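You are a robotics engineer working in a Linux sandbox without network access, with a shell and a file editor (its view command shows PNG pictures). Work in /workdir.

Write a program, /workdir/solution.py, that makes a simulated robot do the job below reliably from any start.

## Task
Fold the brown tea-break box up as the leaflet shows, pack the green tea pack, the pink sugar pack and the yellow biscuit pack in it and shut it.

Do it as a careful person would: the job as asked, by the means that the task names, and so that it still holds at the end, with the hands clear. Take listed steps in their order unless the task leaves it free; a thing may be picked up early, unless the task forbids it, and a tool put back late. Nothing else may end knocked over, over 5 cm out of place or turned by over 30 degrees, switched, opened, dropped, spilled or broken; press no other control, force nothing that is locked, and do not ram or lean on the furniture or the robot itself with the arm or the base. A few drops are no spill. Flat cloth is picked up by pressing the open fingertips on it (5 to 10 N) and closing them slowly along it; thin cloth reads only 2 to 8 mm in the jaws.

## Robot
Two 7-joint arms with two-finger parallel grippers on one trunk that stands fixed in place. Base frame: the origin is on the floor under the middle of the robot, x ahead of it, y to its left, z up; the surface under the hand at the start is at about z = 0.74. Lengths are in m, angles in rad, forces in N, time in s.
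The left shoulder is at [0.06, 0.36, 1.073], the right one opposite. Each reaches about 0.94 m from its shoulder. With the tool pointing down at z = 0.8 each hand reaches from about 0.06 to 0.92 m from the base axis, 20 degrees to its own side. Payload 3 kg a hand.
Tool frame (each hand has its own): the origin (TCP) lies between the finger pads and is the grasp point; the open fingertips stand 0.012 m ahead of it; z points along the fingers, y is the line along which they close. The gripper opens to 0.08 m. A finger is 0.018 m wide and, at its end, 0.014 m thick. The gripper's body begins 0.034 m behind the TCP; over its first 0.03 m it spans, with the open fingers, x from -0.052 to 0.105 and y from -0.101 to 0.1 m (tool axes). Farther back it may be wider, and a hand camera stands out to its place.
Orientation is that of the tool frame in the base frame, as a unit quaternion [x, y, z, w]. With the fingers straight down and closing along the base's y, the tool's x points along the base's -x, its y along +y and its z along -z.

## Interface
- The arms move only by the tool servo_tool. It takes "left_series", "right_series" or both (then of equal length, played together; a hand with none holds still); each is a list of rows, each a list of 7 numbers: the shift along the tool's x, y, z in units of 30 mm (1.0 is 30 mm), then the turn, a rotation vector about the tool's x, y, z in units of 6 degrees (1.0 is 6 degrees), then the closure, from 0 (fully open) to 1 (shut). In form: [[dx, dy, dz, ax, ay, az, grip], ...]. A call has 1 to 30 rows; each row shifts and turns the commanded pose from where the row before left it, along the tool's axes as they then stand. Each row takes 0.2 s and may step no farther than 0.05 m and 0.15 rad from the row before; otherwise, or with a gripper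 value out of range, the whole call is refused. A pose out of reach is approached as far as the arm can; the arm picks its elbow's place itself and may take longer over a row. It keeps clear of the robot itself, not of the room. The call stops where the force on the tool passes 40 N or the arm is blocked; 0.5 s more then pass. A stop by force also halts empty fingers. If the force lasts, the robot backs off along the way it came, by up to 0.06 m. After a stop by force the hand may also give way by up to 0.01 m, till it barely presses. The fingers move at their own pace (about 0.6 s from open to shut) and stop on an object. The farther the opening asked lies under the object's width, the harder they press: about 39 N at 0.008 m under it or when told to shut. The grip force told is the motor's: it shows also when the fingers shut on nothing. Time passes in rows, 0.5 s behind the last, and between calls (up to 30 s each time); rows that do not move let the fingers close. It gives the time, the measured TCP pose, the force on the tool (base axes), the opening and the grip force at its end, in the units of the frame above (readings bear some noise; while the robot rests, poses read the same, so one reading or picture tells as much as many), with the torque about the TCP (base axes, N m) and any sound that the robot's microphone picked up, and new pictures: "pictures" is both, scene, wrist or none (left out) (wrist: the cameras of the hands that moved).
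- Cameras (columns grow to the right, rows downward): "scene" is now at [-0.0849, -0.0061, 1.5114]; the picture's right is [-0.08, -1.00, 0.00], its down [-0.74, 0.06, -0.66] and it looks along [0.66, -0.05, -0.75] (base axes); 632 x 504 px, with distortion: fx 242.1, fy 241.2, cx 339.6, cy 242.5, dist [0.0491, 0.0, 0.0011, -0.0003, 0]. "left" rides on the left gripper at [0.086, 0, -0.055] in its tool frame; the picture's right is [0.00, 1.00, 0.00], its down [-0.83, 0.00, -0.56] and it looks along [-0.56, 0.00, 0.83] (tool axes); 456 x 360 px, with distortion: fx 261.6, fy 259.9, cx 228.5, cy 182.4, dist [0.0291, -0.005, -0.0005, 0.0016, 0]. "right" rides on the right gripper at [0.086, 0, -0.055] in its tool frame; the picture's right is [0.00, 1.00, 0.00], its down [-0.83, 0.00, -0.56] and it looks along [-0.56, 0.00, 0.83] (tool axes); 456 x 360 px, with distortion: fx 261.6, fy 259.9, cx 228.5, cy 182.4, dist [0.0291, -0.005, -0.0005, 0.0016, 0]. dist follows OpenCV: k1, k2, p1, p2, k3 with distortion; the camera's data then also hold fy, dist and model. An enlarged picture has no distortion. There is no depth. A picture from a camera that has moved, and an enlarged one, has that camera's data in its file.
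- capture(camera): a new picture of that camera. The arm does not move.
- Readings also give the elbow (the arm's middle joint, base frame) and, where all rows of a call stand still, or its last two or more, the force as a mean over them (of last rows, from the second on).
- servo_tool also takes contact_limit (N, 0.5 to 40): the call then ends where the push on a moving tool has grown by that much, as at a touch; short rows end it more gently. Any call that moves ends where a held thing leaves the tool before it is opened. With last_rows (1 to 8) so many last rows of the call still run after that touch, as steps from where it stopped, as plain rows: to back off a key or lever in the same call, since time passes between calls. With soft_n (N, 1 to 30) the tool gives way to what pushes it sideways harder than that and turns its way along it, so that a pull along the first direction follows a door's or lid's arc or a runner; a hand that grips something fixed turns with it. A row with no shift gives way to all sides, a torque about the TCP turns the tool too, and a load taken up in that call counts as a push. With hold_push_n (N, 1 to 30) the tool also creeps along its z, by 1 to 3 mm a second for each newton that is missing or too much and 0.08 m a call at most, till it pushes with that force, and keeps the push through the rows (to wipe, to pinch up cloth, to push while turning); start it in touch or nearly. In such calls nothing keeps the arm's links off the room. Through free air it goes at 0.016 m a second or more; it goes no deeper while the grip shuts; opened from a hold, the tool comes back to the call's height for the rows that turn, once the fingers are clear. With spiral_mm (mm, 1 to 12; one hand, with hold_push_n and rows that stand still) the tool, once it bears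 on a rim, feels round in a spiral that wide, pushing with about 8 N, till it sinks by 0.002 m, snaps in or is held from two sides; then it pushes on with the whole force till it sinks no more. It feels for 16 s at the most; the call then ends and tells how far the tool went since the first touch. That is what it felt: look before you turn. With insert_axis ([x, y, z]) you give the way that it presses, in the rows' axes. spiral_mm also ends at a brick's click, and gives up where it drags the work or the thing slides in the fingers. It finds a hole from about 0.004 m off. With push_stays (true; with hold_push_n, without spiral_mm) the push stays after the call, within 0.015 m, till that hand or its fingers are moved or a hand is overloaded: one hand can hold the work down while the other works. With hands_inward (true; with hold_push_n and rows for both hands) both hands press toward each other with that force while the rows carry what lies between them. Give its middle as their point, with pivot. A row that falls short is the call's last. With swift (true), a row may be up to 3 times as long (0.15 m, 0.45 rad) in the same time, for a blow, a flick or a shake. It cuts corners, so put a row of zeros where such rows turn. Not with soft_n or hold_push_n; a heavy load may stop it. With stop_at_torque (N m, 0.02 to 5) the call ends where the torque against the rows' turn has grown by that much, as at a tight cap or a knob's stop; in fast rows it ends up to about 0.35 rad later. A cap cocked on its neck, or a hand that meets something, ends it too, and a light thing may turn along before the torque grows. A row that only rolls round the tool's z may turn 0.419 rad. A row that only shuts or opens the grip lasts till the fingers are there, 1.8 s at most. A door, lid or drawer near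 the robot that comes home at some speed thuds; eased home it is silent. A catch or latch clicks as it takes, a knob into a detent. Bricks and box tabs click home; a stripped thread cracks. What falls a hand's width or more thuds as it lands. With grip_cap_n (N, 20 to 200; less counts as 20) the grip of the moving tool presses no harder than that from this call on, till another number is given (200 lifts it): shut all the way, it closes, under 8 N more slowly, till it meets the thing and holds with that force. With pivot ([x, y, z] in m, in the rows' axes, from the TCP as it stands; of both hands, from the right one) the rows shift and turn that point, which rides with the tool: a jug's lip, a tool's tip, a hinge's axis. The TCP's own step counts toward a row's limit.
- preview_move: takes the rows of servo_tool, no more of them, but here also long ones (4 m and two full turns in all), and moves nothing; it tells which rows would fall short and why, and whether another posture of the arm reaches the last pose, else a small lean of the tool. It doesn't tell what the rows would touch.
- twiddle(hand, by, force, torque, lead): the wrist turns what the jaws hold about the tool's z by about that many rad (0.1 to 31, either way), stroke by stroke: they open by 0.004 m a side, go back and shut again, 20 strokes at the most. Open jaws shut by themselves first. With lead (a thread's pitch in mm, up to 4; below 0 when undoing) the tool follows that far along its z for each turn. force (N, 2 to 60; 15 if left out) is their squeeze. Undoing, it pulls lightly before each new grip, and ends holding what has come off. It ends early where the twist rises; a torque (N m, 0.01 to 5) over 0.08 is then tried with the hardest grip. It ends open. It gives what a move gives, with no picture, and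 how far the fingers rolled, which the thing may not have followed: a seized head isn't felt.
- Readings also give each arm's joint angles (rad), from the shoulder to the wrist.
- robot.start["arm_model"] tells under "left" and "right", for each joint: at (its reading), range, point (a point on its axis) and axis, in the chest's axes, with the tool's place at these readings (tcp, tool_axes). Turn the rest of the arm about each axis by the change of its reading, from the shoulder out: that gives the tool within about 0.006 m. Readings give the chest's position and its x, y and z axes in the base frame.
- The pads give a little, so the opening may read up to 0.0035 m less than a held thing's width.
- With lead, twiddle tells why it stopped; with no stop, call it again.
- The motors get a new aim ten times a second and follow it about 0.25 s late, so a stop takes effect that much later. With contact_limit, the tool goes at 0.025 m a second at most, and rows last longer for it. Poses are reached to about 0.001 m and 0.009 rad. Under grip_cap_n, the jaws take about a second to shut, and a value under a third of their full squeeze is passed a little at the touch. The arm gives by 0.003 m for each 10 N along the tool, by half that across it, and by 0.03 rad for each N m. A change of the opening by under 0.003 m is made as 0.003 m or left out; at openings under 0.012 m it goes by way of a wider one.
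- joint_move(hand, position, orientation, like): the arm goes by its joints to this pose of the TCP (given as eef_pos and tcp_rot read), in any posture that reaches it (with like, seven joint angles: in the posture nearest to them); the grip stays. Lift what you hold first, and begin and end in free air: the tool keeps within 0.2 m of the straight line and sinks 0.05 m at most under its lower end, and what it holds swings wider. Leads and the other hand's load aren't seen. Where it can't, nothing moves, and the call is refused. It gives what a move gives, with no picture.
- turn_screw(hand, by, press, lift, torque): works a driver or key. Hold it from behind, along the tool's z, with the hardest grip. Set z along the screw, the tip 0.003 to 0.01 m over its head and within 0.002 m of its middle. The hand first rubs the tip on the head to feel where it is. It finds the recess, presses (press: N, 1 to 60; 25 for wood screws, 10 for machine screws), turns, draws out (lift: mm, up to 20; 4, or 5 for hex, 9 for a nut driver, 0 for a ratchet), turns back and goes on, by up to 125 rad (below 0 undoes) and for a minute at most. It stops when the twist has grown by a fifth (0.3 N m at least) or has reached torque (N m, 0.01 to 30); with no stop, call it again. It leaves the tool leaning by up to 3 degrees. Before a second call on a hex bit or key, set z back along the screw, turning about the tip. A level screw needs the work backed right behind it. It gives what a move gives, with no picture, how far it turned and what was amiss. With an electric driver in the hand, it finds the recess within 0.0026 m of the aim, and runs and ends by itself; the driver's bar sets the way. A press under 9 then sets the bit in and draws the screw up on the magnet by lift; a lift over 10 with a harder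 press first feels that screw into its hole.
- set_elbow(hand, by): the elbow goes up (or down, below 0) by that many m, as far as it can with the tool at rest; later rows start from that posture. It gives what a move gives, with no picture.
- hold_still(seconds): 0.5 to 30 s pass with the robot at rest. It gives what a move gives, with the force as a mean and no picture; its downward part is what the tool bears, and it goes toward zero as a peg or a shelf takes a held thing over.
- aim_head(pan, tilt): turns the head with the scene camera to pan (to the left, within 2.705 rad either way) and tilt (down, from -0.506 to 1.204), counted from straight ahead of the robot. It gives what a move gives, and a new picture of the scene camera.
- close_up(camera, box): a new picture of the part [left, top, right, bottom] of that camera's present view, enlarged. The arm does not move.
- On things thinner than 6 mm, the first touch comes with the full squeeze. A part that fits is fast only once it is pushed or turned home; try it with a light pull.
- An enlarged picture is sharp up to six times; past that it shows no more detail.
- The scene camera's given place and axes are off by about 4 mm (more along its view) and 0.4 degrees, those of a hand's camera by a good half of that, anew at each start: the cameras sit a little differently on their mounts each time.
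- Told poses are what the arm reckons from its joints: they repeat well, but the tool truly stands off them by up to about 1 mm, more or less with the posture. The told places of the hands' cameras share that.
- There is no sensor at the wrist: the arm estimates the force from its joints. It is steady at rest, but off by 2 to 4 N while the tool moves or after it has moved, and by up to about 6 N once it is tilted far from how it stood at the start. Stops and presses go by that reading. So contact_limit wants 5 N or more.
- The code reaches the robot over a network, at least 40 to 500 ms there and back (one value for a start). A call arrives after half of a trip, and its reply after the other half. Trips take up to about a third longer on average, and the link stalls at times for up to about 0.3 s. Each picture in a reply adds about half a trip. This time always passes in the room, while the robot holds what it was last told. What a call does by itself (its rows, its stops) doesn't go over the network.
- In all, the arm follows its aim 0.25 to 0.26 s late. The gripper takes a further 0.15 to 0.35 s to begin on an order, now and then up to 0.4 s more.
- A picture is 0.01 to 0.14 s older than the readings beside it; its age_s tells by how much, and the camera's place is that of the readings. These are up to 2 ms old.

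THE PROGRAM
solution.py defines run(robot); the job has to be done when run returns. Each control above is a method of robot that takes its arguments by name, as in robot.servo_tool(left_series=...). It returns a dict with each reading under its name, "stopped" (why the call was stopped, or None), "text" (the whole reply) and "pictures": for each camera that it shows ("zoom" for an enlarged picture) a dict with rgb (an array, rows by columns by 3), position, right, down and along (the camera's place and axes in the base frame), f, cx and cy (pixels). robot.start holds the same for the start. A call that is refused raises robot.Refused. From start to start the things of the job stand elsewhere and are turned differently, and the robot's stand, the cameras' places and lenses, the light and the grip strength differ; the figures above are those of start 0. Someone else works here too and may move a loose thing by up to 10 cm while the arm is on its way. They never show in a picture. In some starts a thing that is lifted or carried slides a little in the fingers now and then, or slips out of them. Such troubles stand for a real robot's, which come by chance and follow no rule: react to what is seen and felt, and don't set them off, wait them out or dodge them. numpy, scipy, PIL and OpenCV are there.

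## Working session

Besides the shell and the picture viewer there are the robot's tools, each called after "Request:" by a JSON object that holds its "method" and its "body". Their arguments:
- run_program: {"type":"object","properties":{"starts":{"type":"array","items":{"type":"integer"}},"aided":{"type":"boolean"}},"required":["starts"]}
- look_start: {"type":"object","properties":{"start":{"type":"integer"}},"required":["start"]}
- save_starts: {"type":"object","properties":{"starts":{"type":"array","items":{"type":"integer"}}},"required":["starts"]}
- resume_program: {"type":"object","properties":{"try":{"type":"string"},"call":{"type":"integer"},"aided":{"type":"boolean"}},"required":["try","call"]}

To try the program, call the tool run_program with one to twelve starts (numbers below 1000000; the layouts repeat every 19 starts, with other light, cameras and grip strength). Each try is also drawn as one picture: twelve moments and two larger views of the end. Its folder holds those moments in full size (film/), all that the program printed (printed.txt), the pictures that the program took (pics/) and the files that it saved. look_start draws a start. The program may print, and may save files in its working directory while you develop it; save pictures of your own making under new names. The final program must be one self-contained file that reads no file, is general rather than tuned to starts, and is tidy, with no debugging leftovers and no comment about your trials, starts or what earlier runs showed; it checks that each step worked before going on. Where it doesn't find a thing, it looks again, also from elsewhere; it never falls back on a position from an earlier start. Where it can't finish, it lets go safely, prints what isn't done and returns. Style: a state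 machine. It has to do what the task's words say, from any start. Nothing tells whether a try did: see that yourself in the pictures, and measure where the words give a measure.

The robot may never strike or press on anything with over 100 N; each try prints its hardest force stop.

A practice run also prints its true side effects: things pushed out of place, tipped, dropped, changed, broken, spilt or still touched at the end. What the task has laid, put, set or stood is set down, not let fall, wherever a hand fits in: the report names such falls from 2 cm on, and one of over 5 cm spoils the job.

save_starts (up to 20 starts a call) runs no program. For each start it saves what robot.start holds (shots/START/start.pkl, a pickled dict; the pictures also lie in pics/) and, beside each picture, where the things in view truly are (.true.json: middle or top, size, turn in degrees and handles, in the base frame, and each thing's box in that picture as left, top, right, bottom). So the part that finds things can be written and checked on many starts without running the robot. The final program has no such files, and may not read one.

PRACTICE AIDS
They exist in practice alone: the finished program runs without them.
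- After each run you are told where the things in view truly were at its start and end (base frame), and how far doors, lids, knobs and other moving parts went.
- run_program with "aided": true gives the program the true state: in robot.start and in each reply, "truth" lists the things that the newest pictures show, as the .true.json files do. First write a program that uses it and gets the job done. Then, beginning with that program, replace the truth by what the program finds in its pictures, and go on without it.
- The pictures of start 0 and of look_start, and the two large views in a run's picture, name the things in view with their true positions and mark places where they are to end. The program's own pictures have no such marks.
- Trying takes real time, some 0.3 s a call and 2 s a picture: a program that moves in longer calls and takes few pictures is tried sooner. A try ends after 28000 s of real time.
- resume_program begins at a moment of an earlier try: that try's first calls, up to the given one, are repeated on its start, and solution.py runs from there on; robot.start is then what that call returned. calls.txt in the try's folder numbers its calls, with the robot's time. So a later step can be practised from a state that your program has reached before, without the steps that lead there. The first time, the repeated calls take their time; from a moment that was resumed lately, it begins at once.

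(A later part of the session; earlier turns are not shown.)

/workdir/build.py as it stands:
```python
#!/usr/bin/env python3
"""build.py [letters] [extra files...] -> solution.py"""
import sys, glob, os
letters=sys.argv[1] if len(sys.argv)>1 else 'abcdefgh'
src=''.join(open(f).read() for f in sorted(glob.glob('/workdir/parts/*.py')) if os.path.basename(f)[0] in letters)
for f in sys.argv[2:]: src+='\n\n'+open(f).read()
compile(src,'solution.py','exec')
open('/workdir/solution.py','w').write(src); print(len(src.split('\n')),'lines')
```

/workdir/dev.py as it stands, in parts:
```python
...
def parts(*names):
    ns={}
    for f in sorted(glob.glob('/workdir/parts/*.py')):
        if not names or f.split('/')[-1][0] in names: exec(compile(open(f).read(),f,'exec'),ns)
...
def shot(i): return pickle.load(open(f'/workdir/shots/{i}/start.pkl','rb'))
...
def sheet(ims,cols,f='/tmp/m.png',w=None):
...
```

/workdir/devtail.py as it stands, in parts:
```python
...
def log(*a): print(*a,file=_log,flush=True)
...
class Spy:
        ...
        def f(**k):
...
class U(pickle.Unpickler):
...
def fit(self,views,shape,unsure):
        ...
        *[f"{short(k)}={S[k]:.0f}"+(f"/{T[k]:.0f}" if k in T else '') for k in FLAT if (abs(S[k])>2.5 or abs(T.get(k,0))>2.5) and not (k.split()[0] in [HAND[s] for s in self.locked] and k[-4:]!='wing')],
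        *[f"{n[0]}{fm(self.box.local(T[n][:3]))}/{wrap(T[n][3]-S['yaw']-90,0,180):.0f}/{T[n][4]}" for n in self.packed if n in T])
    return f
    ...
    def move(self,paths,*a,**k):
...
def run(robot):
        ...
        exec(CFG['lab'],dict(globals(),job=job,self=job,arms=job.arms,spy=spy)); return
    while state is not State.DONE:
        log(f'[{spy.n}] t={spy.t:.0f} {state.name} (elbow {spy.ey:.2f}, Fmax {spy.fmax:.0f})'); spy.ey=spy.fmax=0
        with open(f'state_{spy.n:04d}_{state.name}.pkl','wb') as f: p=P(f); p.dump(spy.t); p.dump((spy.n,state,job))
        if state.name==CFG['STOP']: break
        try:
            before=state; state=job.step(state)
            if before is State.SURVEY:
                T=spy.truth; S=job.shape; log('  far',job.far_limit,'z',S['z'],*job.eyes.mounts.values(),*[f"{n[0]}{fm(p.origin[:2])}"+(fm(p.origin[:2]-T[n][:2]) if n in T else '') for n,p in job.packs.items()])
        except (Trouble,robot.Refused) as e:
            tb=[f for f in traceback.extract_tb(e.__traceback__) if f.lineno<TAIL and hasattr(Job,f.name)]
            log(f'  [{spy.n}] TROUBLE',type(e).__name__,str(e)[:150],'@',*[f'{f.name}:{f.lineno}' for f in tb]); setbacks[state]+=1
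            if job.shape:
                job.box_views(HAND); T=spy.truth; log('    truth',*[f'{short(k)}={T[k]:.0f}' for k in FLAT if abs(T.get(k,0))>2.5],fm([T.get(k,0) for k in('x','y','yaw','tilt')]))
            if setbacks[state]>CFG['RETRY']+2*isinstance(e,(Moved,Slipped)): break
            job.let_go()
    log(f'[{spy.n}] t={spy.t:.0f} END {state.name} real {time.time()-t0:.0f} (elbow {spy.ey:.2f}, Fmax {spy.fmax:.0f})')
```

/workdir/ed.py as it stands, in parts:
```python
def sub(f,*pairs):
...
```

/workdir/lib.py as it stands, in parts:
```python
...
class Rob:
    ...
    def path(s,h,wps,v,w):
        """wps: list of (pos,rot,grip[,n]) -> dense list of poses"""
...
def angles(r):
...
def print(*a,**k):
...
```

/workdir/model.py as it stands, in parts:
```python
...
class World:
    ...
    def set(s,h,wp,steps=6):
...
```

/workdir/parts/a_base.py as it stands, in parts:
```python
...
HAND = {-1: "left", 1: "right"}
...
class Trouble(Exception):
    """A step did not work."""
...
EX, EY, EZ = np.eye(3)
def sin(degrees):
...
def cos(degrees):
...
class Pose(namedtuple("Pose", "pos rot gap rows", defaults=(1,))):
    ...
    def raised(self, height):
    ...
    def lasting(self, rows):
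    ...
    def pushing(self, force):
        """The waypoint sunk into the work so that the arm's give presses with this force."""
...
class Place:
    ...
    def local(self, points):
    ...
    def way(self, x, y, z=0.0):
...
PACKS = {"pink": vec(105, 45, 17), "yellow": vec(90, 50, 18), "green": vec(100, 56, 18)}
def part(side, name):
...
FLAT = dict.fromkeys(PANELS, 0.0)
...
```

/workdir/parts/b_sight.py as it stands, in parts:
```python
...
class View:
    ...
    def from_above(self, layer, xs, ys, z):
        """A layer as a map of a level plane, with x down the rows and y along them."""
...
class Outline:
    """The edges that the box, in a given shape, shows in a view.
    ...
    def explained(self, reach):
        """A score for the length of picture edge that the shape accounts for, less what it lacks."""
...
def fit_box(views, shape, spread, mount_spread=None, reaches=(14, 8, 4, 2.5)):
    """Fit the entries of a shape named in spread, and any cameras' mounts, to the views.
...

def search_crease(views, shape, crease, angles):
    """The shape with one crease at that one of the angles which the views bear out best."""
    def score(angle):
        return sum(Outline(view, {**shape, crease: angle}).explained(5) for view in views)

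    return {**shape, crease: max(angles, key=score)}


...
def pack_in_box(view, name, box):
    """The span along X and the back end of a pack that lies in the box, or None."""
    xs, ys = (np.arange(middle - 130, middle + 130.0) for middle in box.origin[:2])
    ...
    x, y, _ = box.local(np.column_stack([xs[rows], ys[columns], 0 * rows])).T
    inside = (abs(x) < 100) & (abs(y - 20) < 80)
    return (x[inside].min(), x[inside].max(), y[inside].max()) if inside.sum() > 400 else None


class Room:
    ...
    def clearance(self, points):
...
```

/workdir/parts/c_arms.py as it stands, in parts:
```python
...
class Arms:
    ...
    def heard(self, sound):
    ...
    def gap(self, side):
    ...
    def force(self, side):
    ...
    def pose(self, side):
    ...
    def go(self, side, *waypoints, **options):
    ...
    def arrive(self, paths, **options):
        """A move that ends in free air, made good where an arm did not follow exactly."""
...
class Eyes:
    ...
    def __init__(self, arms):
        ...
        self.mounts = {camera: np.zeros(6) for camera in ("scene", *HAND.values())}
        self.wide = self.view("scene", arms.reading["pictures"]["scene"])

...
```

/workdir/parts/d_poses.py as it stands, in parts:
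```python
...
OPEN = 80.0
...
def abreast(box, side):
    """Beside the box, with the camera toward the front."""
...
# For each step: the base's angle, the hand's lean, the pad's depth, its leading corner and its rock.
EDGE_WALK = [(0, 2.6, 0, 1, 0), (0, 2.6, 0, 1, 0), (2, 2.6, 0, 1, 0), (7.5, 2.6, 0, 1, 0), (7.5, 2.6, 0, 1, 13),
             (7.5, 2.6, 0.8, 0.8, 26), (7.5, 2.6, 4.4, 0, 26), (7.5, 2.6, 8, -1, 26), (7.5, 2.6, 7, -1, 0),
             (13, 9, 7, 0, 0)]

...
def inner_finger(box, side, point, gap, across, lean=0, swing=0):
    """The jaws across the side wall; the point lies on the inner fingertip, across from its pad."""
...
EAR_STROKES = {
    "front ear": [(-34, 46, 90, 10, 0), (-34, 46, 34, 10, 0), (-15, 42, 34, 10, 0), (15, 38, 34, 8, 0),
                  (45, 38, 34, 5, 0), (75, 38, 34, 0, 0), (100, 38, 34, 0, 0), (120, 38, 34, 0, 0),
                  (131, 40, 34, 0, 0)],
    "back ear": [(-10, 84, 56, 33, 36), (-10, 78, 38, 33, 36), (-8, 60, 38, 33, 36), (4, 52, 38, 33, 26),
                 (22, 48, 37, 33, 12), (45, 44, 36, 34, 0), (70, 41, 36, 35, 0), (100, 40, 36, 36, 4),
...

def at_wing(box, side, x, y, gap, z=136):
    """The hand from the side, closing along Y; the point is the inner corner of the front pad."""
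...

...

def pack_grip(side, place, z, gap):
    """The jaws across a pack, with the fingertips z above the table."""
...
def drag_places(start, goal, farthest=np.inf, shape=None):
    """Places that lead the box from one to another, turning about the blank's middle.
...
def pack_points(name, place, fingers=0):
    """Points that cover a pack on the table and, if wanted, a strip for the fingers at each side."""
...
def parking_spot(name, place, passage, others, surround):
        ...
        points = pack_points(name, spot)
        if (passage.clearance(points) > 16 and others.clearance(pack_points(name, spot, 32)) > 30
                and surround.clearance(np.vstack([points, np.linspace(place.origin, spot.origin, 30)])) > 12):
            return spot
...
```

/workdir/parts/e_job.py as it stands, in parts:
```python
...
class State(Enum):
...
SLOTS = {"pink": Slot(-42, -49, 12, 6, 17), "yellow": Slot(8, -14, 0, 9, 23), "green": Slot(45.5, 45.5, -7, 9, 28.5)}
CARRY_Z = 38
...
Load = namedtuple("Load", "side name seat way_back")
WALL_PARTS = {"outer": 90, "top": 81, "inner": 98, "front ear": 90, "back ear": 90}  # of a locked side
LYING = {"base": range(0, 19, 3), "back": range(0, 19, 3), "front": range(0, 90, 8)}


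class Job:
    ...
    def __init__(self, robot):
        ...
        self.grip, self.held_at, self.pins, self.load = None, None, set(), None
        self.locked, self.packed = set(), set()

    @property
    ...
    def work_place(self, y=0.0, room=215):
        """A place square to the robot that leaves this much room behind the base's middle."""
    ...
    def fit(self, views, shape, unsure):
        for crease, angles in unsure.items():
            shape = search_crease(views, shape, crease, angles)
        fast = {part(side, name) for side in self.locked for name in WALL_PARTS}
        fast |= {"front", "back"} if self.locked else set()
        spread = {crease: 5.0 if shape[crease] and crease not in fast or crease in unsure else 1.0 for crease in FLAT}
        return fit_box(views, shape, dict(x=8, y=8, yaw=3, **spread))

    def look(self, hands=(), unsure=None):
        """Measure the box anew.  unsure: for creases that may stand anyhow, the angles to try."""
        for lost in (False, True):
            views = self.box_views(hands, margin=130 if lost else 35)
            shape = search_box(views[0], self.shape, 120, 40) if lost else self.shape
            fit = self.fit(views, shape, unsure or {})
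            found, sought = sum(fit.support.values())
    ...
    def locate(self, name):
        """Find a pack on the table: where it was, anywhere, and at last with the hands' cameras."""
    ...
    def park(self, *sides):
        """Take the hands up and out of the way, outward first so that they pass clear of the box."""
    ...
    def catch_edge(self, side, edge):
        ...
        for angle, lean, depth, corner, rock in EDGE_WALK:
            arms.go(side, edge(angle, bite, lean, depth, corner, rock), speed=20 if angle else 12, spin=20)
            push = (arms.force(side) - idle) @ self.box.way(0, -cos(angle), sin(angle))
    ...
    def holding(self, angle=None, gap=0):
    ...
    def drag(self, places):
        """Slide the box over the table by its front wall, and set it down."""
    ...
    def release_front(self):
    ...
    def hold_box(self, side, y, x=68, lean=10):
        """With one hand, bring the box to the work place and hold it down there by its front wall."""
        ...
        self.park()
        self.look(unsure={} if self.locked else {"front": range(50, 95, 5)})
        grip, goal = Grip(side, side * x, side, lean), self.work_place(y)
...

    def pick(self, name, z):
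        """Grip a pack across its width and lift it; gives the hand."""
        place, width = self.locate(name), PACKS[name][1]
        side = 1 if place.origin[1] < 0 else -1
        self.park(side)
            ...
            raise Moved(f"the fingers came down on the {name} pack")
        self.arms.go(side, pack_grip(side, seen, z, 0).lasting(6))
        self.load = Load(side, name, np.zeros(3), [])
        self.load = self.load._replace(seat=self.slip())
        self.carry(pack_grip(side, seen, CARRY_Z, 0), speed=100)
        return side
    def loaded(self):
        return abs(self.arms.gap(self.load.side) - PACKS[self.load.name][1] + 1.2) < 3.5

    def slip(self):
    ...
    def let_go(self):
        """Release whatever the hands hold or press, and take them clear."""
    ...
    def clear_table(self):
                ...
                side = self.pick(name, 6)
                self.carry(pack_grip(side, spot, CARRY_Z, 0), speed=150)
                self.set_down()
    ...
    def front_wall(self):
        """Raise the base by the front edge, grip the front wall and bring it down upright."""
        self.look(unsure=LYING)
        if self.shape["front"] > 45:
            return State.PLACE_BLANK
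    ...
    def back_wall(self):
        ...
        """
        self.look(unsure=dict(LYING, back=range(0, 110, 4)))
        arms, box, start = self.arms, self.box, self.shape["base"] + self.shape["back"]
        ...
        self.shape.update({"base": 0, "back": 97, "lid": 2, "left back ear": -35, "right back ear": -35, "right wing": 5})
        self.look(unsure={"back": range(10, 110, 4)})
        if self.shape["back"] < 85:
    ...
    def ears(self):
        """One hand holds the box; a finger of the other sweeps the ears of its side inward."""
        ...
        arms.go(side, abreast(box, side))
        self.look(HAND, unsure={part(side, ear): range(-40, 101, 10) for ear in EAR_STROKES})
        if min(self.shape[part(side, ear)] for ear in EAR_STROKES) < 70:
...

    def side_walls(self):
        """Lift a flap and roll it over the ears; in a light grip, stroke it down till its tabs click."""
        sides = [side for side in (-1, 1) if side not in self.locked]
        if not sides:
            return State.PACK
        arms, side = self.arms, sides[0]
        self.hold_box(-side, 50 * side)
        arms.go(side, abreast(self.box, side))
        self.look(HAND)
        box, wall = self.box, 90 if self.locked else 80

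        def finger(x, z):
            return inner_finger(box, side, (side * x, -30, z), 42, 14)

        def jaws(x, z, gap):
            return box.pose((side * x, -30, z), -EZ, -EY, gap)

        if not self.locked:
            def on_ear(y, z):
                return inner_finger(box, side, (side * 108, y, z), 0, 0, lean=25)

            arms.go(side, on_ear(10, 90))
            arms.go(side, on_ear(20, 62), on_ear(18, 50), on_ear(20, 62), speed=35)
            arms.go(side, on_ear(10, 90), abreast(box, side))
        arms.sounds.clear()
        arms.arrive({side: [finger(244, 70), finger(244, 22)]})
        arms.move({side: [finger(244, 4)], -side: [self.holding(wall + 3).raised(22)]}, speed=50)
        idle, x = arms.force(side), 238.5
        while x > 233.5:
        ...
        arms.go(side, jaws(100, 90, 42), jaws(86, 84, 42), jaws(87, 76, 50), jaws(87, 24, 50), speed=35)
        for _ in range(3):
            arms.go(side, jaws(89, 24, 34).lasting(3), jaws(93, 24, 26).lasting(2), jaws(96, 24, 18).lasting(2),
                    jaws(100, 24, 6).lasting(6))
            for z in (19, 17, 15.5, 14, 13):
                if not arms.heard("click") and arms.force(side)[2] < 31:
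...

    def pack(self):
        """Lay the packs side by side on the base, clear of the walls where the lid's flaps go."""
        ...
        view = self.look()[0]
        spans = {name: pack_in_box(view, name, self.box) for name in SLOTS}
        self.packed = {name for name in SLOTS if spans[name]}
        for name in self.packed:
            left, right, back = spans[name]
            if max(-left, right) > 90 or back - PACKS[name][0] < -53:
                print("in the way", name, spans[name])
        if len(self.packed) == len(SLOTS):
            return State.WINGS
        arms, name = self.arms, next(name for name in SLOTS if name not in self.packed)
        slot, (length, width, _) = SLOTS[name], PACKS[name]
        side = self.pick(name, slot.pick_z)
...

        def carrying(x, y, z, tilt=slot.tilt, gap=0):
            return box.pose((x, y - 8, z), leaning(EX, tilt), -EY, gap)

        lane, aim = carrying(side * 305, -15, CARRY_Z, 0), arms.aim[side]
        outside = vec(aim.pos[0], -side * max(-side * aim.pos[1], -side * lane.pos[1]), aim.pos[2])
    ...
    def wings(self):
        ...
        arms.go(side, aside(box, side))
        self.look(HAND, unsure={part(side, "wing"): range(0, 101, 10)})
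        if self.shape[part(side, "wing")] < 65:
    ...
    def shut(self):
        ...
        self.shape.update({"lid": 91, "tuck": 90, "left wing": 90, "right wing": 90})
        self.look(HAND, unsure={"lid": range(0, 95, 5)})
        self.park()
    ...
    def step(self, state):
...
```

```bash
cd /workdir && ls runs/088_start2/pics | grep zoom.png | tr '\n' ' ' | cut -c1-900; echo; grep "\[30[0-9]\]" runs/088_start2/moves.txt | cut -c1-150; python3 - <<'EOF'
import sys; sys.path.insert(0,'/workdir')
from dev import *
ns=parts('a','b')
ims=[]
for s in (2,0,5,9,13,17,1,10):
    p=shot(s)['pictures']['scene']
    v=ns['View']('scene',p,{'scene':np.zeros(6)},np.zeros((1,4)))
    xs=np.arange(950,200,-2.0); ys=np.arange(700,-700,-2.0)
    im=np.dstack([np.nan_to_num(v.from_above(p['rgb'][...,c],xs,ys,740.)) for c in range(3)]).astype(np.uint8)
    im=np.clip(im*1.3,0,255).astype(np.uint8)
    for y in (400,-400,-500): cv2.line(im,(int((700-y)/2),0),(int((700-y)/2),500),(255,0,0),1)
    cv2.putText(im,str(s),(5,20),0,0.7,(255,255,0),2)
    ims.append(im)
sheet(ims,2)
EOF
```

```text
004_zoom.png 006_zoom.png 018_zoom.png 019_zoom.png 037_zoom.png 041_zoom.png 088_zoom.png 089_zoom.png 095_zoom.png 111_zoom.png 113_zoom.png 115_zoom.png 152_zoom.png 153_zoom.png 156_zoom.png 165_zoom.png 186_zoom.png 195_zoom.png 197_zoom.png 207_zoom.png 226_zoom.png 230_zoom.png 259_zoom.png 262_zoom.png 272_zoom.png 298_zoom.png 299_zoom.png 308_zoom.png 319_zoom.png 320_zoom.png 330_zoom.png 340_zoom.png 341_zoom.png 351_zoom.png 361_zoom.png 362_zoom.png 364_zoom.png 375_zoom.png 393_zoom.png 401_zoom.png 403_zoom.png 414_zoom.png 423_zoom.png 432_zoom.png 434_zoom.png 458_zoom.png 

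   [300] Lpack:1555>pick:1237 l(-248.1,261.7,8.9) F(1,2,-3) g53.8 j1.3,-0.4,0.9,-1.4 e0.36
   [302] Lpack:1555>pick:1240>carry:1255 l(-248.4,261.3,37.3) F(1,1,-3) g53.8 j1.3,-0.4,0.9,-1.4 e0.37
   [303] Lpack:1563>carry:1255 l(-304.7,-22.9,37.4) F(-0,3,-1) g53.8 j2.5,-0.1,0.3,0.2 e0.35
   [306] Lpack:1566>carry:1255 l(45.6,-8.4,99.3) F(1,1,-3) g53.8 j2.0,-0.1,0.5,0.7 e0.25
   [308] Lpack:1571 l(45.9,-7.8,85.5) F(-0,1,2) g53.8 j2.0,-0.1,0.5,0.7 e0.24
   [309] Lpack:1572 l(44.7,-7.5,29.0) F(1,-0,-0) g53.8 j2.0,-0.1,0.4,0.7 e0.23
```

View /tmp/m.png

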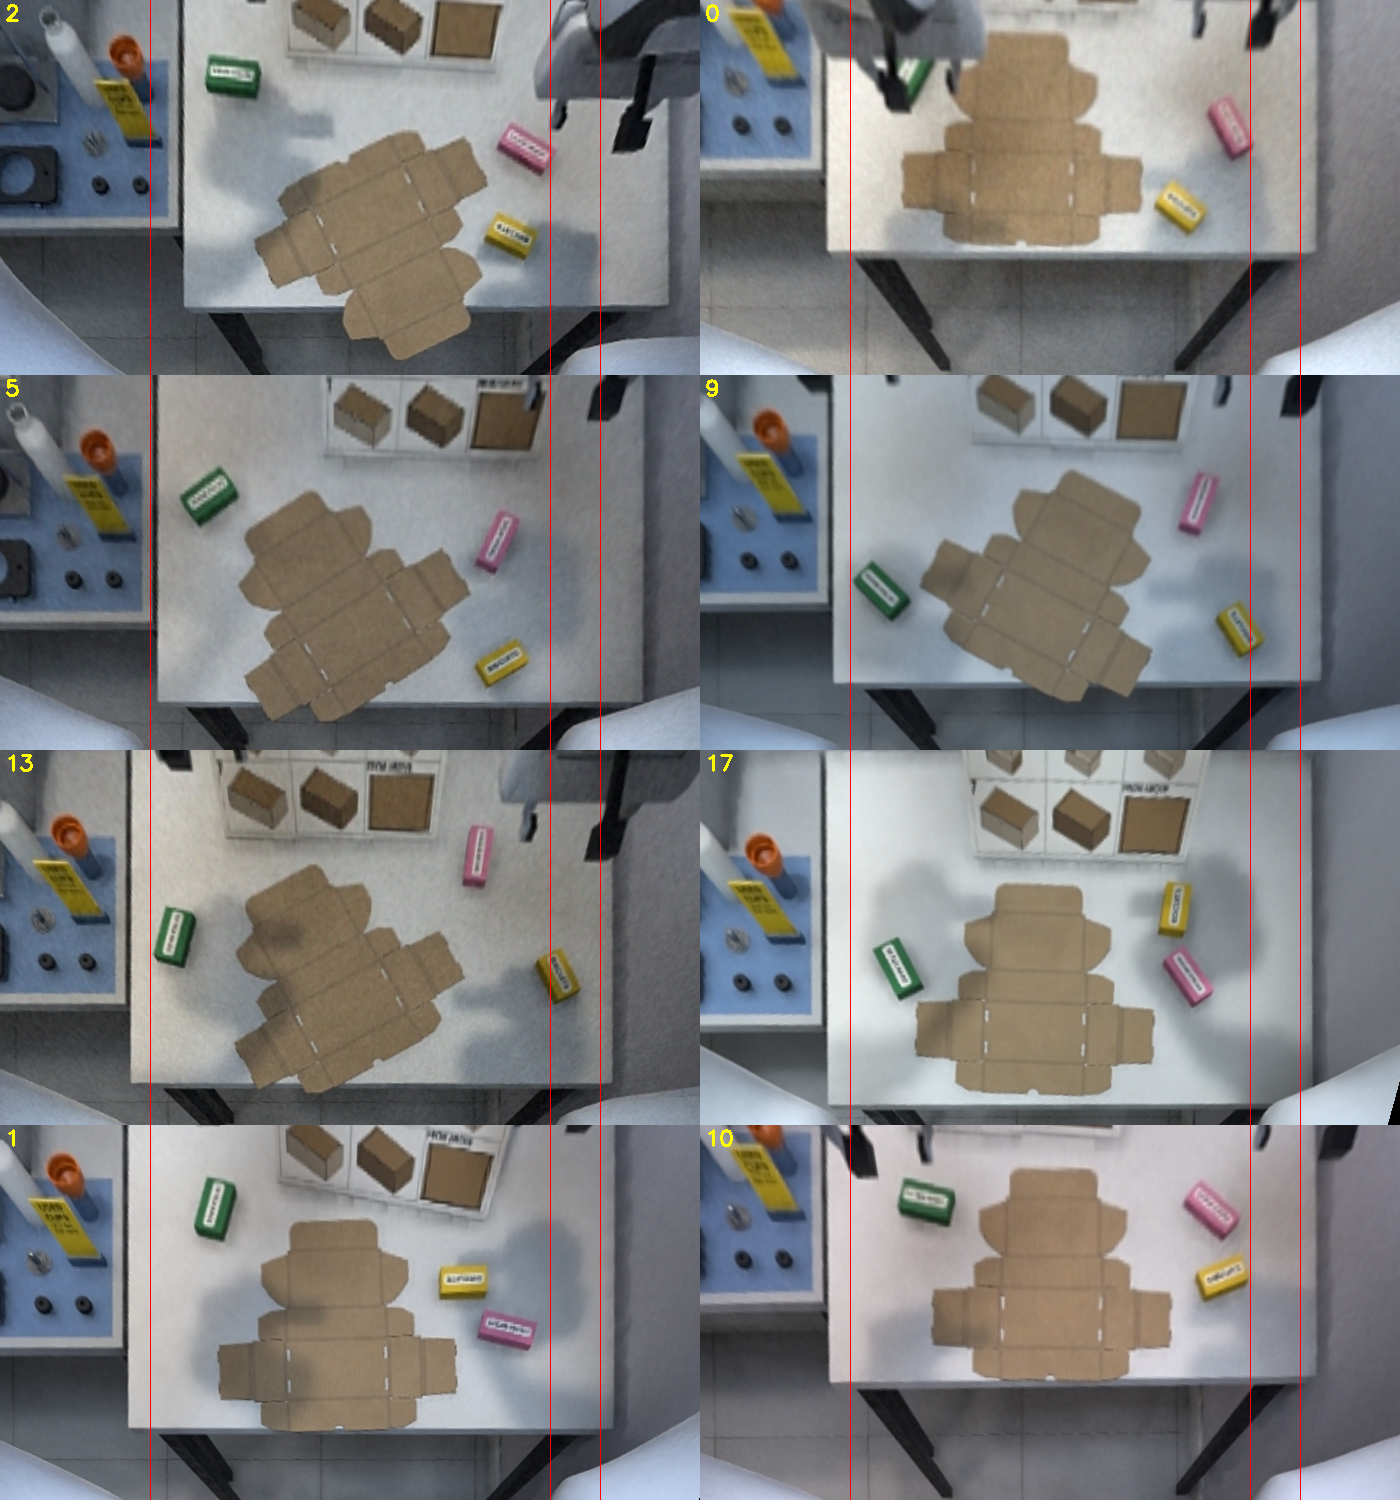

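```bash
cd /workdir && cat ed.py && grep -h "in the way" runs/088*/printed.txt | head; cat > /tmp/e1.py <<'EOF'
import sys; sys.path.insert(0,'/workdir')
from ed import *
sub('d',
("""EDGE_WALK = [(0, 2.6, 0, 1, 0), (0, 2.6, 0, 1, 0), (2, 2.6, 0, 1, 0), (7.5, 2.6, 0, 1, 0), (7.5, 2.6, 0, 1, 13),
             (7.5, 2.6, 0.8, 0.8, 26), (7.5, 2.6, 4.4, 0, 26), (7.5, 2.6, 8, -1, 26), (7.5, 2.6, 7, -1, 0),
             (13, 9, 7, 0, 0)]""",
"""EDGE_WALK = [(0, 2.6, 0, 1, 0), (-1, 2.6, 0, 1, 0), (2, 2.6, 0, 1, 0), (7.5, 2.6, 0, 1, 0),
             (7.5, 2.6, 1.3, 0.5, 13), (7.5, 2.6, 2.9, 0.4, 26), (7.5, 2.6, 4.4, 0, 26), (7.5, 2.6, 8, -1, 26),
             (7.5, 2.6, 7, -1, 0), (13, 9, 7, 0, 0)]"""),
("""        if (passage.clearance(points) > 16 and others.clearance(pack_points(name, spot, 32)) > 30
                and surround.clearance(np.vstack([points, np.linspace(place.origin, spot.origin, 30)])) > 12):""",
"""        way = np.linspace(place.origin, spot.origin - side * 55 * EY, 30)
        if (passage.clearance(points) > 16 and others.clearance(pack_points(name, spot, 32)) > 30
                and surround.clearance(np.vstack([points, way])) > 12):"""))
EOF
sed -n 1,5p /tmp/e1.py >/dev/null
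```

```text
def sub(f,*pairs):
    f={'a':'parts/a_base.py','b':'parts/b_sight.py','c':'parts/c_arms.py','d':'parts/d_poses.py','e':'parts/e_job.py'}.get(f,f)
    t=open('/workdir/'+f).read()
    for a,b in pairs:
        assert t.count(a)==1,(t.count(a),a); t=t.replace(a,b)
    open('/workdir/'+f,'w').write(t)
def cut(f,a,b,new):
    """replace from the start of a up to (not including) b"""
    f={'a':'parts/a_base.py','b':'parts/b_sight.py','c':'parts/c_arms.py','d':'parts/d_poses.py','e':'parts/e_job.py'}.get(f,f)
    t=open('/workdir/'+f).read(); assert t.count(a)==1,(t.count(a),a); i=t.index(a); j=t.index(b,i+1) if b else len(t)
    open('/workdir/'+f,'w').write(t[:i]+new+t[j:])
```

```bash
cd /workdir && sed -i 's/(7.5, 2.6, 1.3, 0.5, 13), (7.5, 2.6, 2.9, 0.4, 26), (7.5, 2.6, 4.4, 0, 26), (7.5, 2.6, 8, -1, 26),/(7.5, 2.6, 0.3, 0.5, 13), (7.5, 2.6, 1, 0.4, 26), (7.5, 2.6, 2.8, 0, 26), (7.5, 2.6, 7, -1, 26),/; s/(7.5, 2.6, 7, -1, 0), (13, 9, 7, 0, 0)\]"""),$/(7.5, 2.6, 7, -1, 0), (13, 9, 7, 0, 0)]"""),/' /tmp/e1.py && cat >> /tmp/e1.py <<'EOF'
sub('b',
('''def search_crease(views, shape, crease, angles):
    """The shape with one crease at that one of the angles which the views bear out best."""
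    def score(angle):
        return sum(Outline(view, {**shape, crease: angle}).explained(5) for view in views)

    return {**shape, crease: max(angles, key=score)}
''','''def search_folds(views, shape, choices):
    """The shape with that choice of crease angles which the views bear out best."""
    return max(({**shape, **choice} for choice in choices),
               key=lambda trial: sum(Outline(view, trial).explained(5) for view in views))
'''),
('''    """The span along X and the back end of a pack that lies in the box, or None."""''','''    """Whether a pack lies in the box."""'''),
('''    inside = (abs(x) < 100) & (abs(y - 20) < 80)
    return (x[inside].min(), x[inside].max(), y[inside].max()) if inside.sum() > 400 else None''',
'''    return np.sum((abs(x) < 100) & (abs(y - 20) < 80)) > 400'''))
sub('e',
('''WALL_PARTS = {"outer": 90, "top": 81, "inner": 98, "front ear": 90, "back ear": 90}  # of a locked side
LYING = {"base": range(0, 19, 3), "back": range(0, 19, 3), "front": range(0, 90, 8)}
''','''# The angles of a side flap's outer wall, top and inner wall, from flat to locked.
ROLL_STAGES = [(0, 0, 0), (15, 0, 0), (30, 0, 0), (45, 10, 10), (50, 30, 35), (50, 50, 65), (65, 55, 70), (90, 81, 98)]


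def any_of(crease, angles):
    """The choices for a crease that may stand at any of the angles."""
    return [{crease: angle} for angle in angles]


def flap_at(side, angles):
    return {part(side, name): angle for name, angle in zip(("outer", "top", "inner"), angles)}


def lying(back=18):
    """The choices for a blank of which nothing but the front and the back wall may be up."""
    return any_of("base", range(0, 19, 3)), any_of("back", range(0, back + 1, 3)), any_of("front", range(0, 90, 8))
'''),
('''        self.locked, self.packed = set(), set()
''','''        self.locked, self.half_done = set(), []
'''),
('''        for crease, angles in unsure.items():
            shape = search_crease(views, shape, crease, angles)
        fast = {part(side, name) for side in self.locked for name in WALL_PARTS}
        fast |= {"front", "back"} if self.locked else set()
        spread = {crease: 5.0 if shape[crease] and crease not in fast or crease in unsure else 1.0 for crease in FLAT}
        return fit_box(views, shape, dict(x=8, y=8, yaw=3, **spread))

    def look(self, hands=(), unsure=None):
        """Measure the box anew.  unsure: for creases that may stand anyhow, the angles to try."""
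''','''        free = {crease for crease in FLAT if shape[crease]} - ({"front", "back"} if self.locked else set())
        free -= {part(side, name) for side in self.locked for name in ("outer", "top", "inner", *EAR_STROKES)}
        for choices in unsure:
            shape = search_folds(views, shape, choices)
            free |= set(choices[0])
        return fit_box(views, shape, dict(x=8, y=8, yaw=3, **{crease: 1 + 4 * (crease in free) for crease in FLAT}))

    def look(self, hands=(), unsure=()):
        """Measure the box anew.  unsure: lists of choices for creases that may stand anyhow."""
'''),
('self.fit(views, shape, unsure or {})','self.fit(views, shape, [*self.half_done, *unsure])'),
('speed=20 if angle else 12','speed=20 if angle > 0 else 12'),
('self.look(unsure={} if self.locked else {"front": range(50, 95, 5)})','self.look(unsure=[] if self.locked else [any_of("front", range(50, 95, 5))])'),
('''        place, width = self.locate(name), PACKS[name][1]
''','''        place, gap = self.locate(name), gentle_gap(name)
'''),
('pack_grip(side, seen, z, 0).lasting(6)','pack_grip(side, seen, z, gap).lasting(6)'),
('pack_grip(side, seen, CARRY_Z, 0)','pack_grip(side, seen, CARRY_Z, gap)'),
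('pack_grip(side, spot, CARRY_Z, 0)','pack_grip(side, spot, CARRY_Z, gentle_gap(name))'),
('''        return abs(self.arms.gap(self.load.side) - PACKS[self.load.name][1] + 1.2) < 3.5
''','''        return 1.5 < self.arms.gap(self.load.side) - gentle_gap(self.load.name) < 8
'''),
('''        self.look(unsure=LYING)
        if self.shape["front"] > 45:''','''        self.look(unsure=lying())
        if self.shape["front"] > 45:'''),
('''        self.look(unsure=LYING)
        if self.shape["front"] < 45:''','''        self.look(unsure=lying())
        if self.shape["front"] < 45:'''),
('''        self.look(unsure=LYING)
        box, goal''','''        self.look(unsure=lying())
        box, goal'''),
('self.look(unsure=dict(LYING, back=range(0, 110, 4)))','self.look(unsure=lying(back=108))'),
('self.look(unsure={"back": range(10, 110, 4)})','self.look(unsure=[any_of("back", range(10, 110, 4))])'),
('unsure={part(side, ear): range(-40, 101, 10) for ear in EAR_STROKES}','unsure=[any_of(part(side, ear), range(-40, 101, 10)) for ear in EAR_STROKES]'),
('unsure={part(side, "wing"): range(0, 101, 10)}','unsure=[any_of(part(side, "wing"), range(0, 101, 10))]'),
('unsure={"lid": range(0, 95, 5)}','unsure=[any_of("lid", range(0, 95, 5))]'),
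('''        spans = {name: pack_in_box(view, name, self.box) for name in SLOTS}
        self.packed = {name for name in SLOTS if spans[name]}
        for name in self.packed:
            left, right, back = spans[name]
            if max(-left, right) > 90 or back - PACKS[name][0] < -53:
                print("in the way", name, spans[name])
        if len(self.packed) == len(SLOTS):
            return State.WINGS
        arms, name = self.arms, next(name for name in SLOTS if name not in self.packed)
''','''        names = [name for name in SLOTS if not pack_in_box(view, name, self.box)]
        if not names:
            return State.WINGS
        arms, name = self.arms, names[0]
'''),
('tilt=slot.tilt, gap=0):','tilt=slot.tilt, gap=gentle_gap(name)):'),
('carrying(side * 305, -15, CARRY_Z, 0)','carrying(side * 268, -15, CARRY_Z, 0)'),
)
cut('e','    def side_walls(self):','    def pack(self):','''    def side_walls(self):
        """Roll a side flap over the ears and lock it; with both done, bring the box to the middle."""
        sides = [side for side in (-1, 1) if side not in self.locked]
        if not sides:
            if self.grip:
                self.park(-self.grip.side)
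                self.drag(drag_places(self.held_at, self.work_place()))
                self.release_front()
            return State.PACK
        arms, side = self.arms, sides[0]
        self.hold_box(-side, 50 * side)
        arms.go(side, abreast(self.box, side))
        self.look(HAND)
        outer, top, inner = (self.shape[crease] for crease in flap_at(side, ROLL_STAGES[0]))
        if outer < 80 or inner < 85:
            self.half_done = [[flap_at(side, angles) for angles in ROLL_STAGES]]
            arms.sounds.clear()
            if top + inner < 60:
                self.roll_flap(side)
            else:
                self.right_flap(side, outer)
            self.lock_wall(side)
        self.half_done = []
        self.locked.add(side)
        self.shape.update(flap_at(side, ROLL_STAGES[-1]), **{part(side, ear): 90 for ear in EAR_STROKES}, back=89)
        return State.SIDE_WALLS

''')
sub('e',('''    def pick(self, name, z):''','''    def roll_flap(self, side):
        """Tilt the box for a fingertip to get under a flap's end; swing the flap up and over the ears."""
        arms, box, wall = self.arms, self.box, 90 if self.locked else 80

        def finger(x, z):
            return inner_finger(box, side, (side * x, -30, z), 42, 14)

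        def on_ear(y, z):
            return inner_finger(box, side, (side * 108, y, z), 0, 0, lean=25)

        if not self.locked:
            arms.go(side, on_ear(10, 90))
            arms.go(side, on_ear(20, 62), on_ear(18, 50), on_ear(20, 62), speed=35)
            arms.go(side, on_ear(10, 90), abreast(box, side))
        arms.arrive({side: [finger(244, 70), finger(244, 22)]})
        arms.move({side: [finger(244, 4)], -side: [self.holding(wall + 3).raised(22)]}, speed=50)
        idle, x = arms.force(side), 238.5
        while x > 233.5:
            x -= 1.3
            arms.go(side, finger(x, 4), speed=20)
            if (arms.force(side) - idle) @ box.way(side, 0) > 3.8:
                break
        arms.move({side: [finger(x - 1, 4), finger(x - 2.5, 4)],
                   -side: [self.holding(wall + 2).raised(11), self.holding(wall).raised(4),
                           self.holding(wall).pushing(-15 * EZ).lasting(4)]}, speed=30)
        arms.go(side, finger(x - 6, 14), finger(x - 13, 30), finger(205, 56), finger(180, 82), finger(150, 98),
                finger(125, 104), speed=55)
        self.shape["front"] = 90
        arms.move({side: [finger(116, 105), finger(110, 106)],
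                   -side: [self.holding((wall + 90) / 2), self.holding().pushing(-15 * EZ)]}, speed=50)
        arms.go(side, *(finger(102 + 38 * cos(a), 68 + 38 * sin(a)) for a in (90, 105, 120, 135)), speed=60)
        arms.go(side, *(over_wall(box, side, *point) for point in ((100, 90, 42), (86, 84, 42), (87, 76, 50))),
                speed=35)

    def right_flap(self, side, outer):
        """Push a flap that is rolled but has sprung back upright, with the jaws astride it."""
        jaws, x = partial(over_wall, self.box, side), 73 + 63 * cos(outer)
        self.arms.go(side, jaws(x, 110, OPEN), jaws(x, 35, OPEN), speed=80)
        self.arms.go(-side, self.holding(90).pushing(-15 * EZ), speed=30)
        self.shape["front"] = 90
        self.arms.go(side, jaws(min(x, 85), 45, OPEN), jaws(70, 56, OPEN), jaws(87, 56, 50).lasting(5), speed=35)

    def lock_wall(self, side):
        """Squeeze the two walls together; in a light grip, stroke them down till the tabs click.

        The hand rises as it squeezes, so that the tabs do not drag on the base.
        """
        arms, jaws = self.arms, partial(over_wall, self.box, side)
        arms.go(side, jaws(87, 24, 50), speed=35)
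        for _ in range(4):
            with suppress(Stopped):
                arms.go(side, jaws(89, 22, 34).lasting(3), jaws(93, 24, 26).lasting(2), jaws(96, 26, 18).lasting(2),
                        jaws(100, 27.5, 0).lasting(6))
                arms.go(side, jaws(100, 27.5, 6).lasting(4), loose=True)
                for z in (22, 19, 17, 15.5, 14, 13):
                    if not arms.heard("click") and arms.force(side)[2] < 31:
                        arms.go(side, jaws(100, z, 6), speed=12)
            arms.go(side, jaws(100, 24, 6), speed=30, loose=True)
            if arms.heard("click"):
                break
        arms.go(side, jaws(100, 24, 30).lasting(4), jaws(100, 90, 30), abreast(self.box, side), loose=True)
        if not arms.heard("click"):
            raise Trouble(f"the {HAND[side]} wall's tabs did not click")

    def pick(self, name, z):'''))
sub('d',('''def at_wing(box''','''def over_wall(box, side, x, z, gap):
    return box.pose((side * x, -30, z), -EZ, -EY, gap)


def at_wing(box'''),
('''def pack_grip(side''','''def gentle_gap(name):
    """The opening that holds a pack with about 20 N; the full squeeze would dent it."""
    return PACKS[name][1] - 5


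def pack_grip(side'''))
sub('devtail.py',("for n in self.packed if n in T])","for n in PACKS if n in T and len(self.locked)==2 and abs(self.box.local(T[n][:3])[0])<150])"))
EOF
python3 /tmp/e1.py && printf 'RETRY=1\nFROM=[]\n' > cfg.py && ./build.py abcde devtail.py && cat kin.py | head -60
```

```text
1858 lines
"""kinematic dry run of the job: kin.py layouts... [-v]"""
import sys, re, glob, json, pickle, numpy as np
from scipy.spatial.transform import Rotation as Rot
import model, dev
from model import ARMS
from ikfit import step
src=''.join(open(f).read() for f in sorted(glob.glob('/workdir/parts/*.py')))
i=src.index('class Job:'); src=src[:i]+re.sub(r'raise (Trouble|Moved|Slipped)\((?!"no hand|"the arms cannot).*\)\n','pass\n',src[i:])
import os
for a_,b_ in eval(os.environ.get('SUB','[]')):
    assert a_ in src,a_; src=src.replace(a_,b_)
ns={}; exec(compile(src,'sol','exec'),ns); globals().update({k:v for k,v in ns.items() if k[:2]!='__'})
VERB='-v' in sys.argv
import traceback
def where(): return '>'.join(f'{f.name}:{f.lineno}' for f in traceback.extract_stack() if f.filename=='sol' and hasattr(Job,f.name) and f.name!='step')
def armarm(q):
    S=[]
    for h in ('left','right'):
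        a=ARMS[h]; p,R,_,_=a.fk(q[h]); s=a.spheres(q[h])
        hb=[(*(p+R@np.array(v)/1000),r/1000) for v,r in (((0,-78,-62),28),((0,-40,-62),28),((0,0,-70),32),((0,40,-62),28),((0,78,-62),28),((90,0,-62),18),((-35,0,-65),22))]
        S.append(np.vstack([s,hb]))
    return 1000*(np.linalg.norm(S[0][:,None,:3]-S[1][None,:,:3],axis=2)-S[0][:,None,3]-S[1][None,:,3]).min()
class Fake:
    class Refused(Exception): pass
    def __init__(s,st):
        s.q={h:np.array(st[h+'_joint angles']) for h in ARMS}; s.g={h:.08 for h in ARMS}; s.t=0; s.start=dict(st,**s.reading()); s.cmd={h:ARMS[h].fk(s.q[h])[:2] for h in ARMS}; s.worst={}; s.calls=0
    def reading(s):
        r={'stopped':None,'t':s.t,'heard':'click'}
        for h,a in ARMS.items():
            p,R,P,A=a.fk(s.q[h]); r.update({h+'_eef_pos':p,h+'_tcp_rot':Rot.from_matrix(R).as_quat(),h+'_joint angles':s.q[h],h+'_elbow':P[3],h+'_finger_gap':s.g[h],h+'_wrist_force':np.zeros(3)})
        return r
    def note(s,k,v):
        if v<s.worst.get(k,(1e9,))[0]: s.worst[k]=(v,s.at)
    def check(s,hs):
        for h in hs:
            a=ARMS[h]; m=a.margin(s.q[h]); P=a.fk(s.q[h])[2]
            for j in (3,4,5,6): s.note(f'{h[0]}j{j+1}',m[j])
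            if h=='right': s.note('ey',P[3][1]); s.note('wy',P[5][1])
            s.note(h[0]+'in',abs(P[3][1]))
        s.note('aa',armarm(s.q))
    def servo_tool(s,**k):
        s.at=where(); hs=[h for h in ARMS if h+'_series' in k]; s.calls+=1
        for i in range(len(k[hs[0]+'_series'])):
            for h in hs:
                r=np.array(k[h+'_series'][i]); p,R=s.cmd[h]
                assert np.linalg.norm(r[:3])<=1.667 and np.linalg.norm(r[3:6])*6<=8.59,(s.at,r)
                p=p+R@r[:3]*0.03; R=R@Rot.from_rotvec(r[3:6]*6,degrees=True).as_matrix(); s.cmd[h]=(p,R)
                s.q[h]=step(ARMS[h],s.q[h],p,R,it=3); s.g[h]=.08*(1-r[6])
            s.t+=.2
            if i%2==0: s.check(hs)
        s.t+=.9; s.check(hs)
        if VERB: print('   ',s.at,*[f'{h[0]} {s.q[h][3:]} e{ARMS[h].fk(s.q[h])[2][3][1]:.2f}' for h in hs],f'aa{armarm(s.q):.0f}')
        return s.reading()
    def hold_still(s,seconds): s.t+=seconds; return s.reading()
    def joint_move(s,hand,position,orientation,like):
        s.at=where()+'J'; a=ARMS[hand]; p,R=np.array(position),Rot.from_quat(orientation).as_matrix(); q=np.array(like,float); p0,R0=a.fk(q)[:2]
        for u in np.linspace(0,1,12)[1:]: q=step(a,q,p0+(p-p0)*u,R0@Rot.from_rotvec(u*Rot.from_matrix(R0.T@R).as_rotvec()).as_matrix())
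        q0=s.q[hand]; pa=a.fk(q0)[0]
        for u in np.linspace(0,1,11):
            s.q[hand]=q0+(q-q0)*u; s.check([hand]); d=a.fk(s.q[hand])[0]-pa; e=(p-pa)/(np.linalg.norm(p-pa)+1e-9); s.note('dev',-1000*np.linalg.norm(d-e*(d@e)))
```

```bash
cd /workdir && cat > /tmp/e2.py <<'EOF'
import sys; sys.path.insert(0,'/workdir')
from ed import *
sub('e',('''        self.hold_box(-side, 50 * side)
        arms.go(side, abreast(self.box, side))
        self.look(HAND)
        outer, top, inner = (self.shape[crease] for crease in flap_at(side, ROLL_STAGES[0]))
        if outer < 80 or inner < 85:
''','''        if self.half_done:
            self.look()
        outer, top, inner = (self.shape[crease] for crease in flap_at(side, ROLL_STAGES[0]))
        if outer < 80 or inner < 85:
            self.hold_box(-side, 50 * side)
            arms.go(side, abreast(self.box, side))
            self.look(HAND)
'''),
('''    while state is not State.DONE:
        try:
            state = job.step(state)
        except (Trouble, robot.Refused) as trouble:
            print(f"Trying to {state.value}: {trouble}.")
            setbacks[state] += 1
            job.let_go()
            if setbacks[state] > 3:
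''','''    while state is not State.DONE:
        try:
            state = job.step(state)
        except (Trouble, robot.Refused) as trouble:
            print(f"Trying to {state.value}: {trouble}.")
            setbacks[state] += 0.5 if isinstance(trouble, (Moved, Slipped)) else 1
            for _ in range(3):
                with suppress(Trouble, robot.Refused):
                    job.let_go()
                    break
            if setbacks[state] > 4:
'''))
sub('devtail.py',("            job.let_go()\n","""            for _ in range(3):
                try: job.let_go(); break
                except (Trouble,robot.Refused) as e2: log('   let_go failed',str(e2)[:100],[f'{f.name}:{f.lineno}' for f in traceback.extract_tb(e2.__traceback__) if hasattr(Job,f.name)])
"""))
EOF
python3 /tmp/e2.py; ./build.py abcde devtail.py; sed -n 60,100p kin.py; timeout 500 python3 kin.py 2 13 17 2>&1 | tail -30 | cut -c1-260
```

```text
1865 lines
            s.q[hand]=q0+(q-q0)*u; s.check([hand]); d=a.fk(s.q[hand])[0]-pa; e=(p-pa)/(np.linalg.norm(p-pa)+1e-9); s.note('dev',-1000*np.linalg.norm(d-e*(d@e)))
        s.cmd[hand]=(p,R); s.t+=1.5
        if VERB: print('   ',s.at,hand,q0,q)
        return s.reading()
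    def preview_move(s,**k):
        q=dict(s.q); cmd=dict(s.cmd); hs=[h for h in ARMS if h+'_series' in k]
        for i in range(len(k[hs[0]+'_series'])):
            rs={h:np.array(k[h+'_series'][i]) for h in hs}; n=int(max(2,*[max(np.linalg.norm(r[:3]),np.linalg.norm(r[3:6])) for r in rs.values()]))
            for u in np.linspace(0,1,n+1)[1:]:
                for h,r in rs.items():
                    p,R=cmd[h]; p=p+R@r[:3]*.03*u; R=R@Rot.from_rotvec(r[3:6]*6*u,degrees=True).as_matrix(); q[h]=step(ARMS[h],q[h],p,R,it=3)
                    if u==1:
                        cmd[h]=(p,R); p1,R1=ARMS[h].fk(q[h])[:2]
                        if np.linalg.norm(p1-p)>.003 or Rot.from_matrix(R1.T@R).magnitude()>.02:
                            if VERB: print('    preview short',where(),h,i,q[h])
                            return {'text':'fall short'}
            if armarm(q)<5:
                if VERB: print('    preview arms',where(),i)
                return {'text':'fall short'}
        return {'text':'ok'}
FOOT={}
def dry(n,stop=None):
    st=dev.shot(n); T=dev.shot_truth(n); F=Fake(st); job=Job(F); A=job.arms
    def feel(side,pose,force):
        w=where()
        if 'seat' in w: A.go(side,job.holding()._replace(pos=job.holding().pos*(1,1,0)+(0,0,788))); return True
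        A.go(side,pose); return False
    A.feel=feel; job.look=lambda *a,**k:[None]; ns['pack_in_hand']=lambda *a:np.zeros(3); ns['pack_in_box']=lambda v,name,b:(0,0,55) if name in picked else None; picked=set(); pk=job.pick; job.pick=lambda name,z:(picked.add(name) if job.locked else 0,pk(name,z))[1]; job.eyes.from_hand=lambda s:None; job.eyes.around=lambda *a:None
    ns['find_pack']=lambda v,name,*a:job.packs[name]
    x,y,yaw=dev.true_pose(T); job.shape=dict(FLAT,x=x,y=y,yaw=yaw,z=740.)
    v=job.eyes.wide; job.packs={}
    for t in T:
        if t['name'].endswith(' pack'): job.packs[t['name'].split()[0]]=Place(t['centre'][0]*1000,t['centre'][1]*1000,t['yaw'],740.)
    if len(job.packs)<3: print('packs missing',n,list(job.packs))
    for nm,p in (('pink',(600,-400)),('yellow',(700,-400)),('green',(700,280))): job.packs.setdefault(nm,Place(*p,0,740.))
    job.surround=Room(); job.far_limit=FOOT.get(n,[900,774,816,740,770,760,730,735,774,790,890,840,750,760,750,790,800,722,890][n])
    job.park(); state=State.CLEAR_TABLE; out=[]
    while state is not State.DONE and state.name!=stop and len(out)<40:
        F.worst={}; t0=F.t
        try: new=job.step(state)
        except Trouble as e: print(n,state.name,'TROUBLE',e,F.at,F.q); break
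2 PLACE_BLANK 27s rj7=0.04@place_blank:1486>take_front:1199 ey=-0.46@place_blank:1489>park:1134 dev=-95.92@place_blank:1489>park:1136J
2 EARS 67s lin=0.14@ears:1552
2 SIDE_WALLS 39s aa=9.51@side_walls:1586>lock_wall:1292
2 SIDE_WALLS 56s aa=10.82@side_walls:1586>lock_wall:1292
2 end DONE t=679 calls=256
13 FRONT_WALL 69s aa=7.50@front_wall:1448>catch_edge:1175
13 EARS 67s lin=0.14@ears:1552
13 SIDE_WALLS 39s aa=9.51@side_walls:1586>lock_wall:1292
13 SIDE_WALLS 56s aa=10.82@side_walls:1586>lock_wall:1292
13 PACK 24s ey=-0.39@pack:1601>pick:1322
13 end DONE t=648 calls=246
17 FRONT_WALL 69s aa=7.50@front_wall:1448>catch_edge:1175
17 EARS 59s rin=0.14@ears:1552
17 EARS 67s lj6=0.09@ears:1552 lin=0.13@ears:1552
17 SIDE_WALLS 39s aa=10.82@side_walls:1586>lock_wall:1292
17 SIDE_WALLS 56s aa=10.82@side_walls:1586>lock_wall:1292
17 end DONE t=677 calls=264
```

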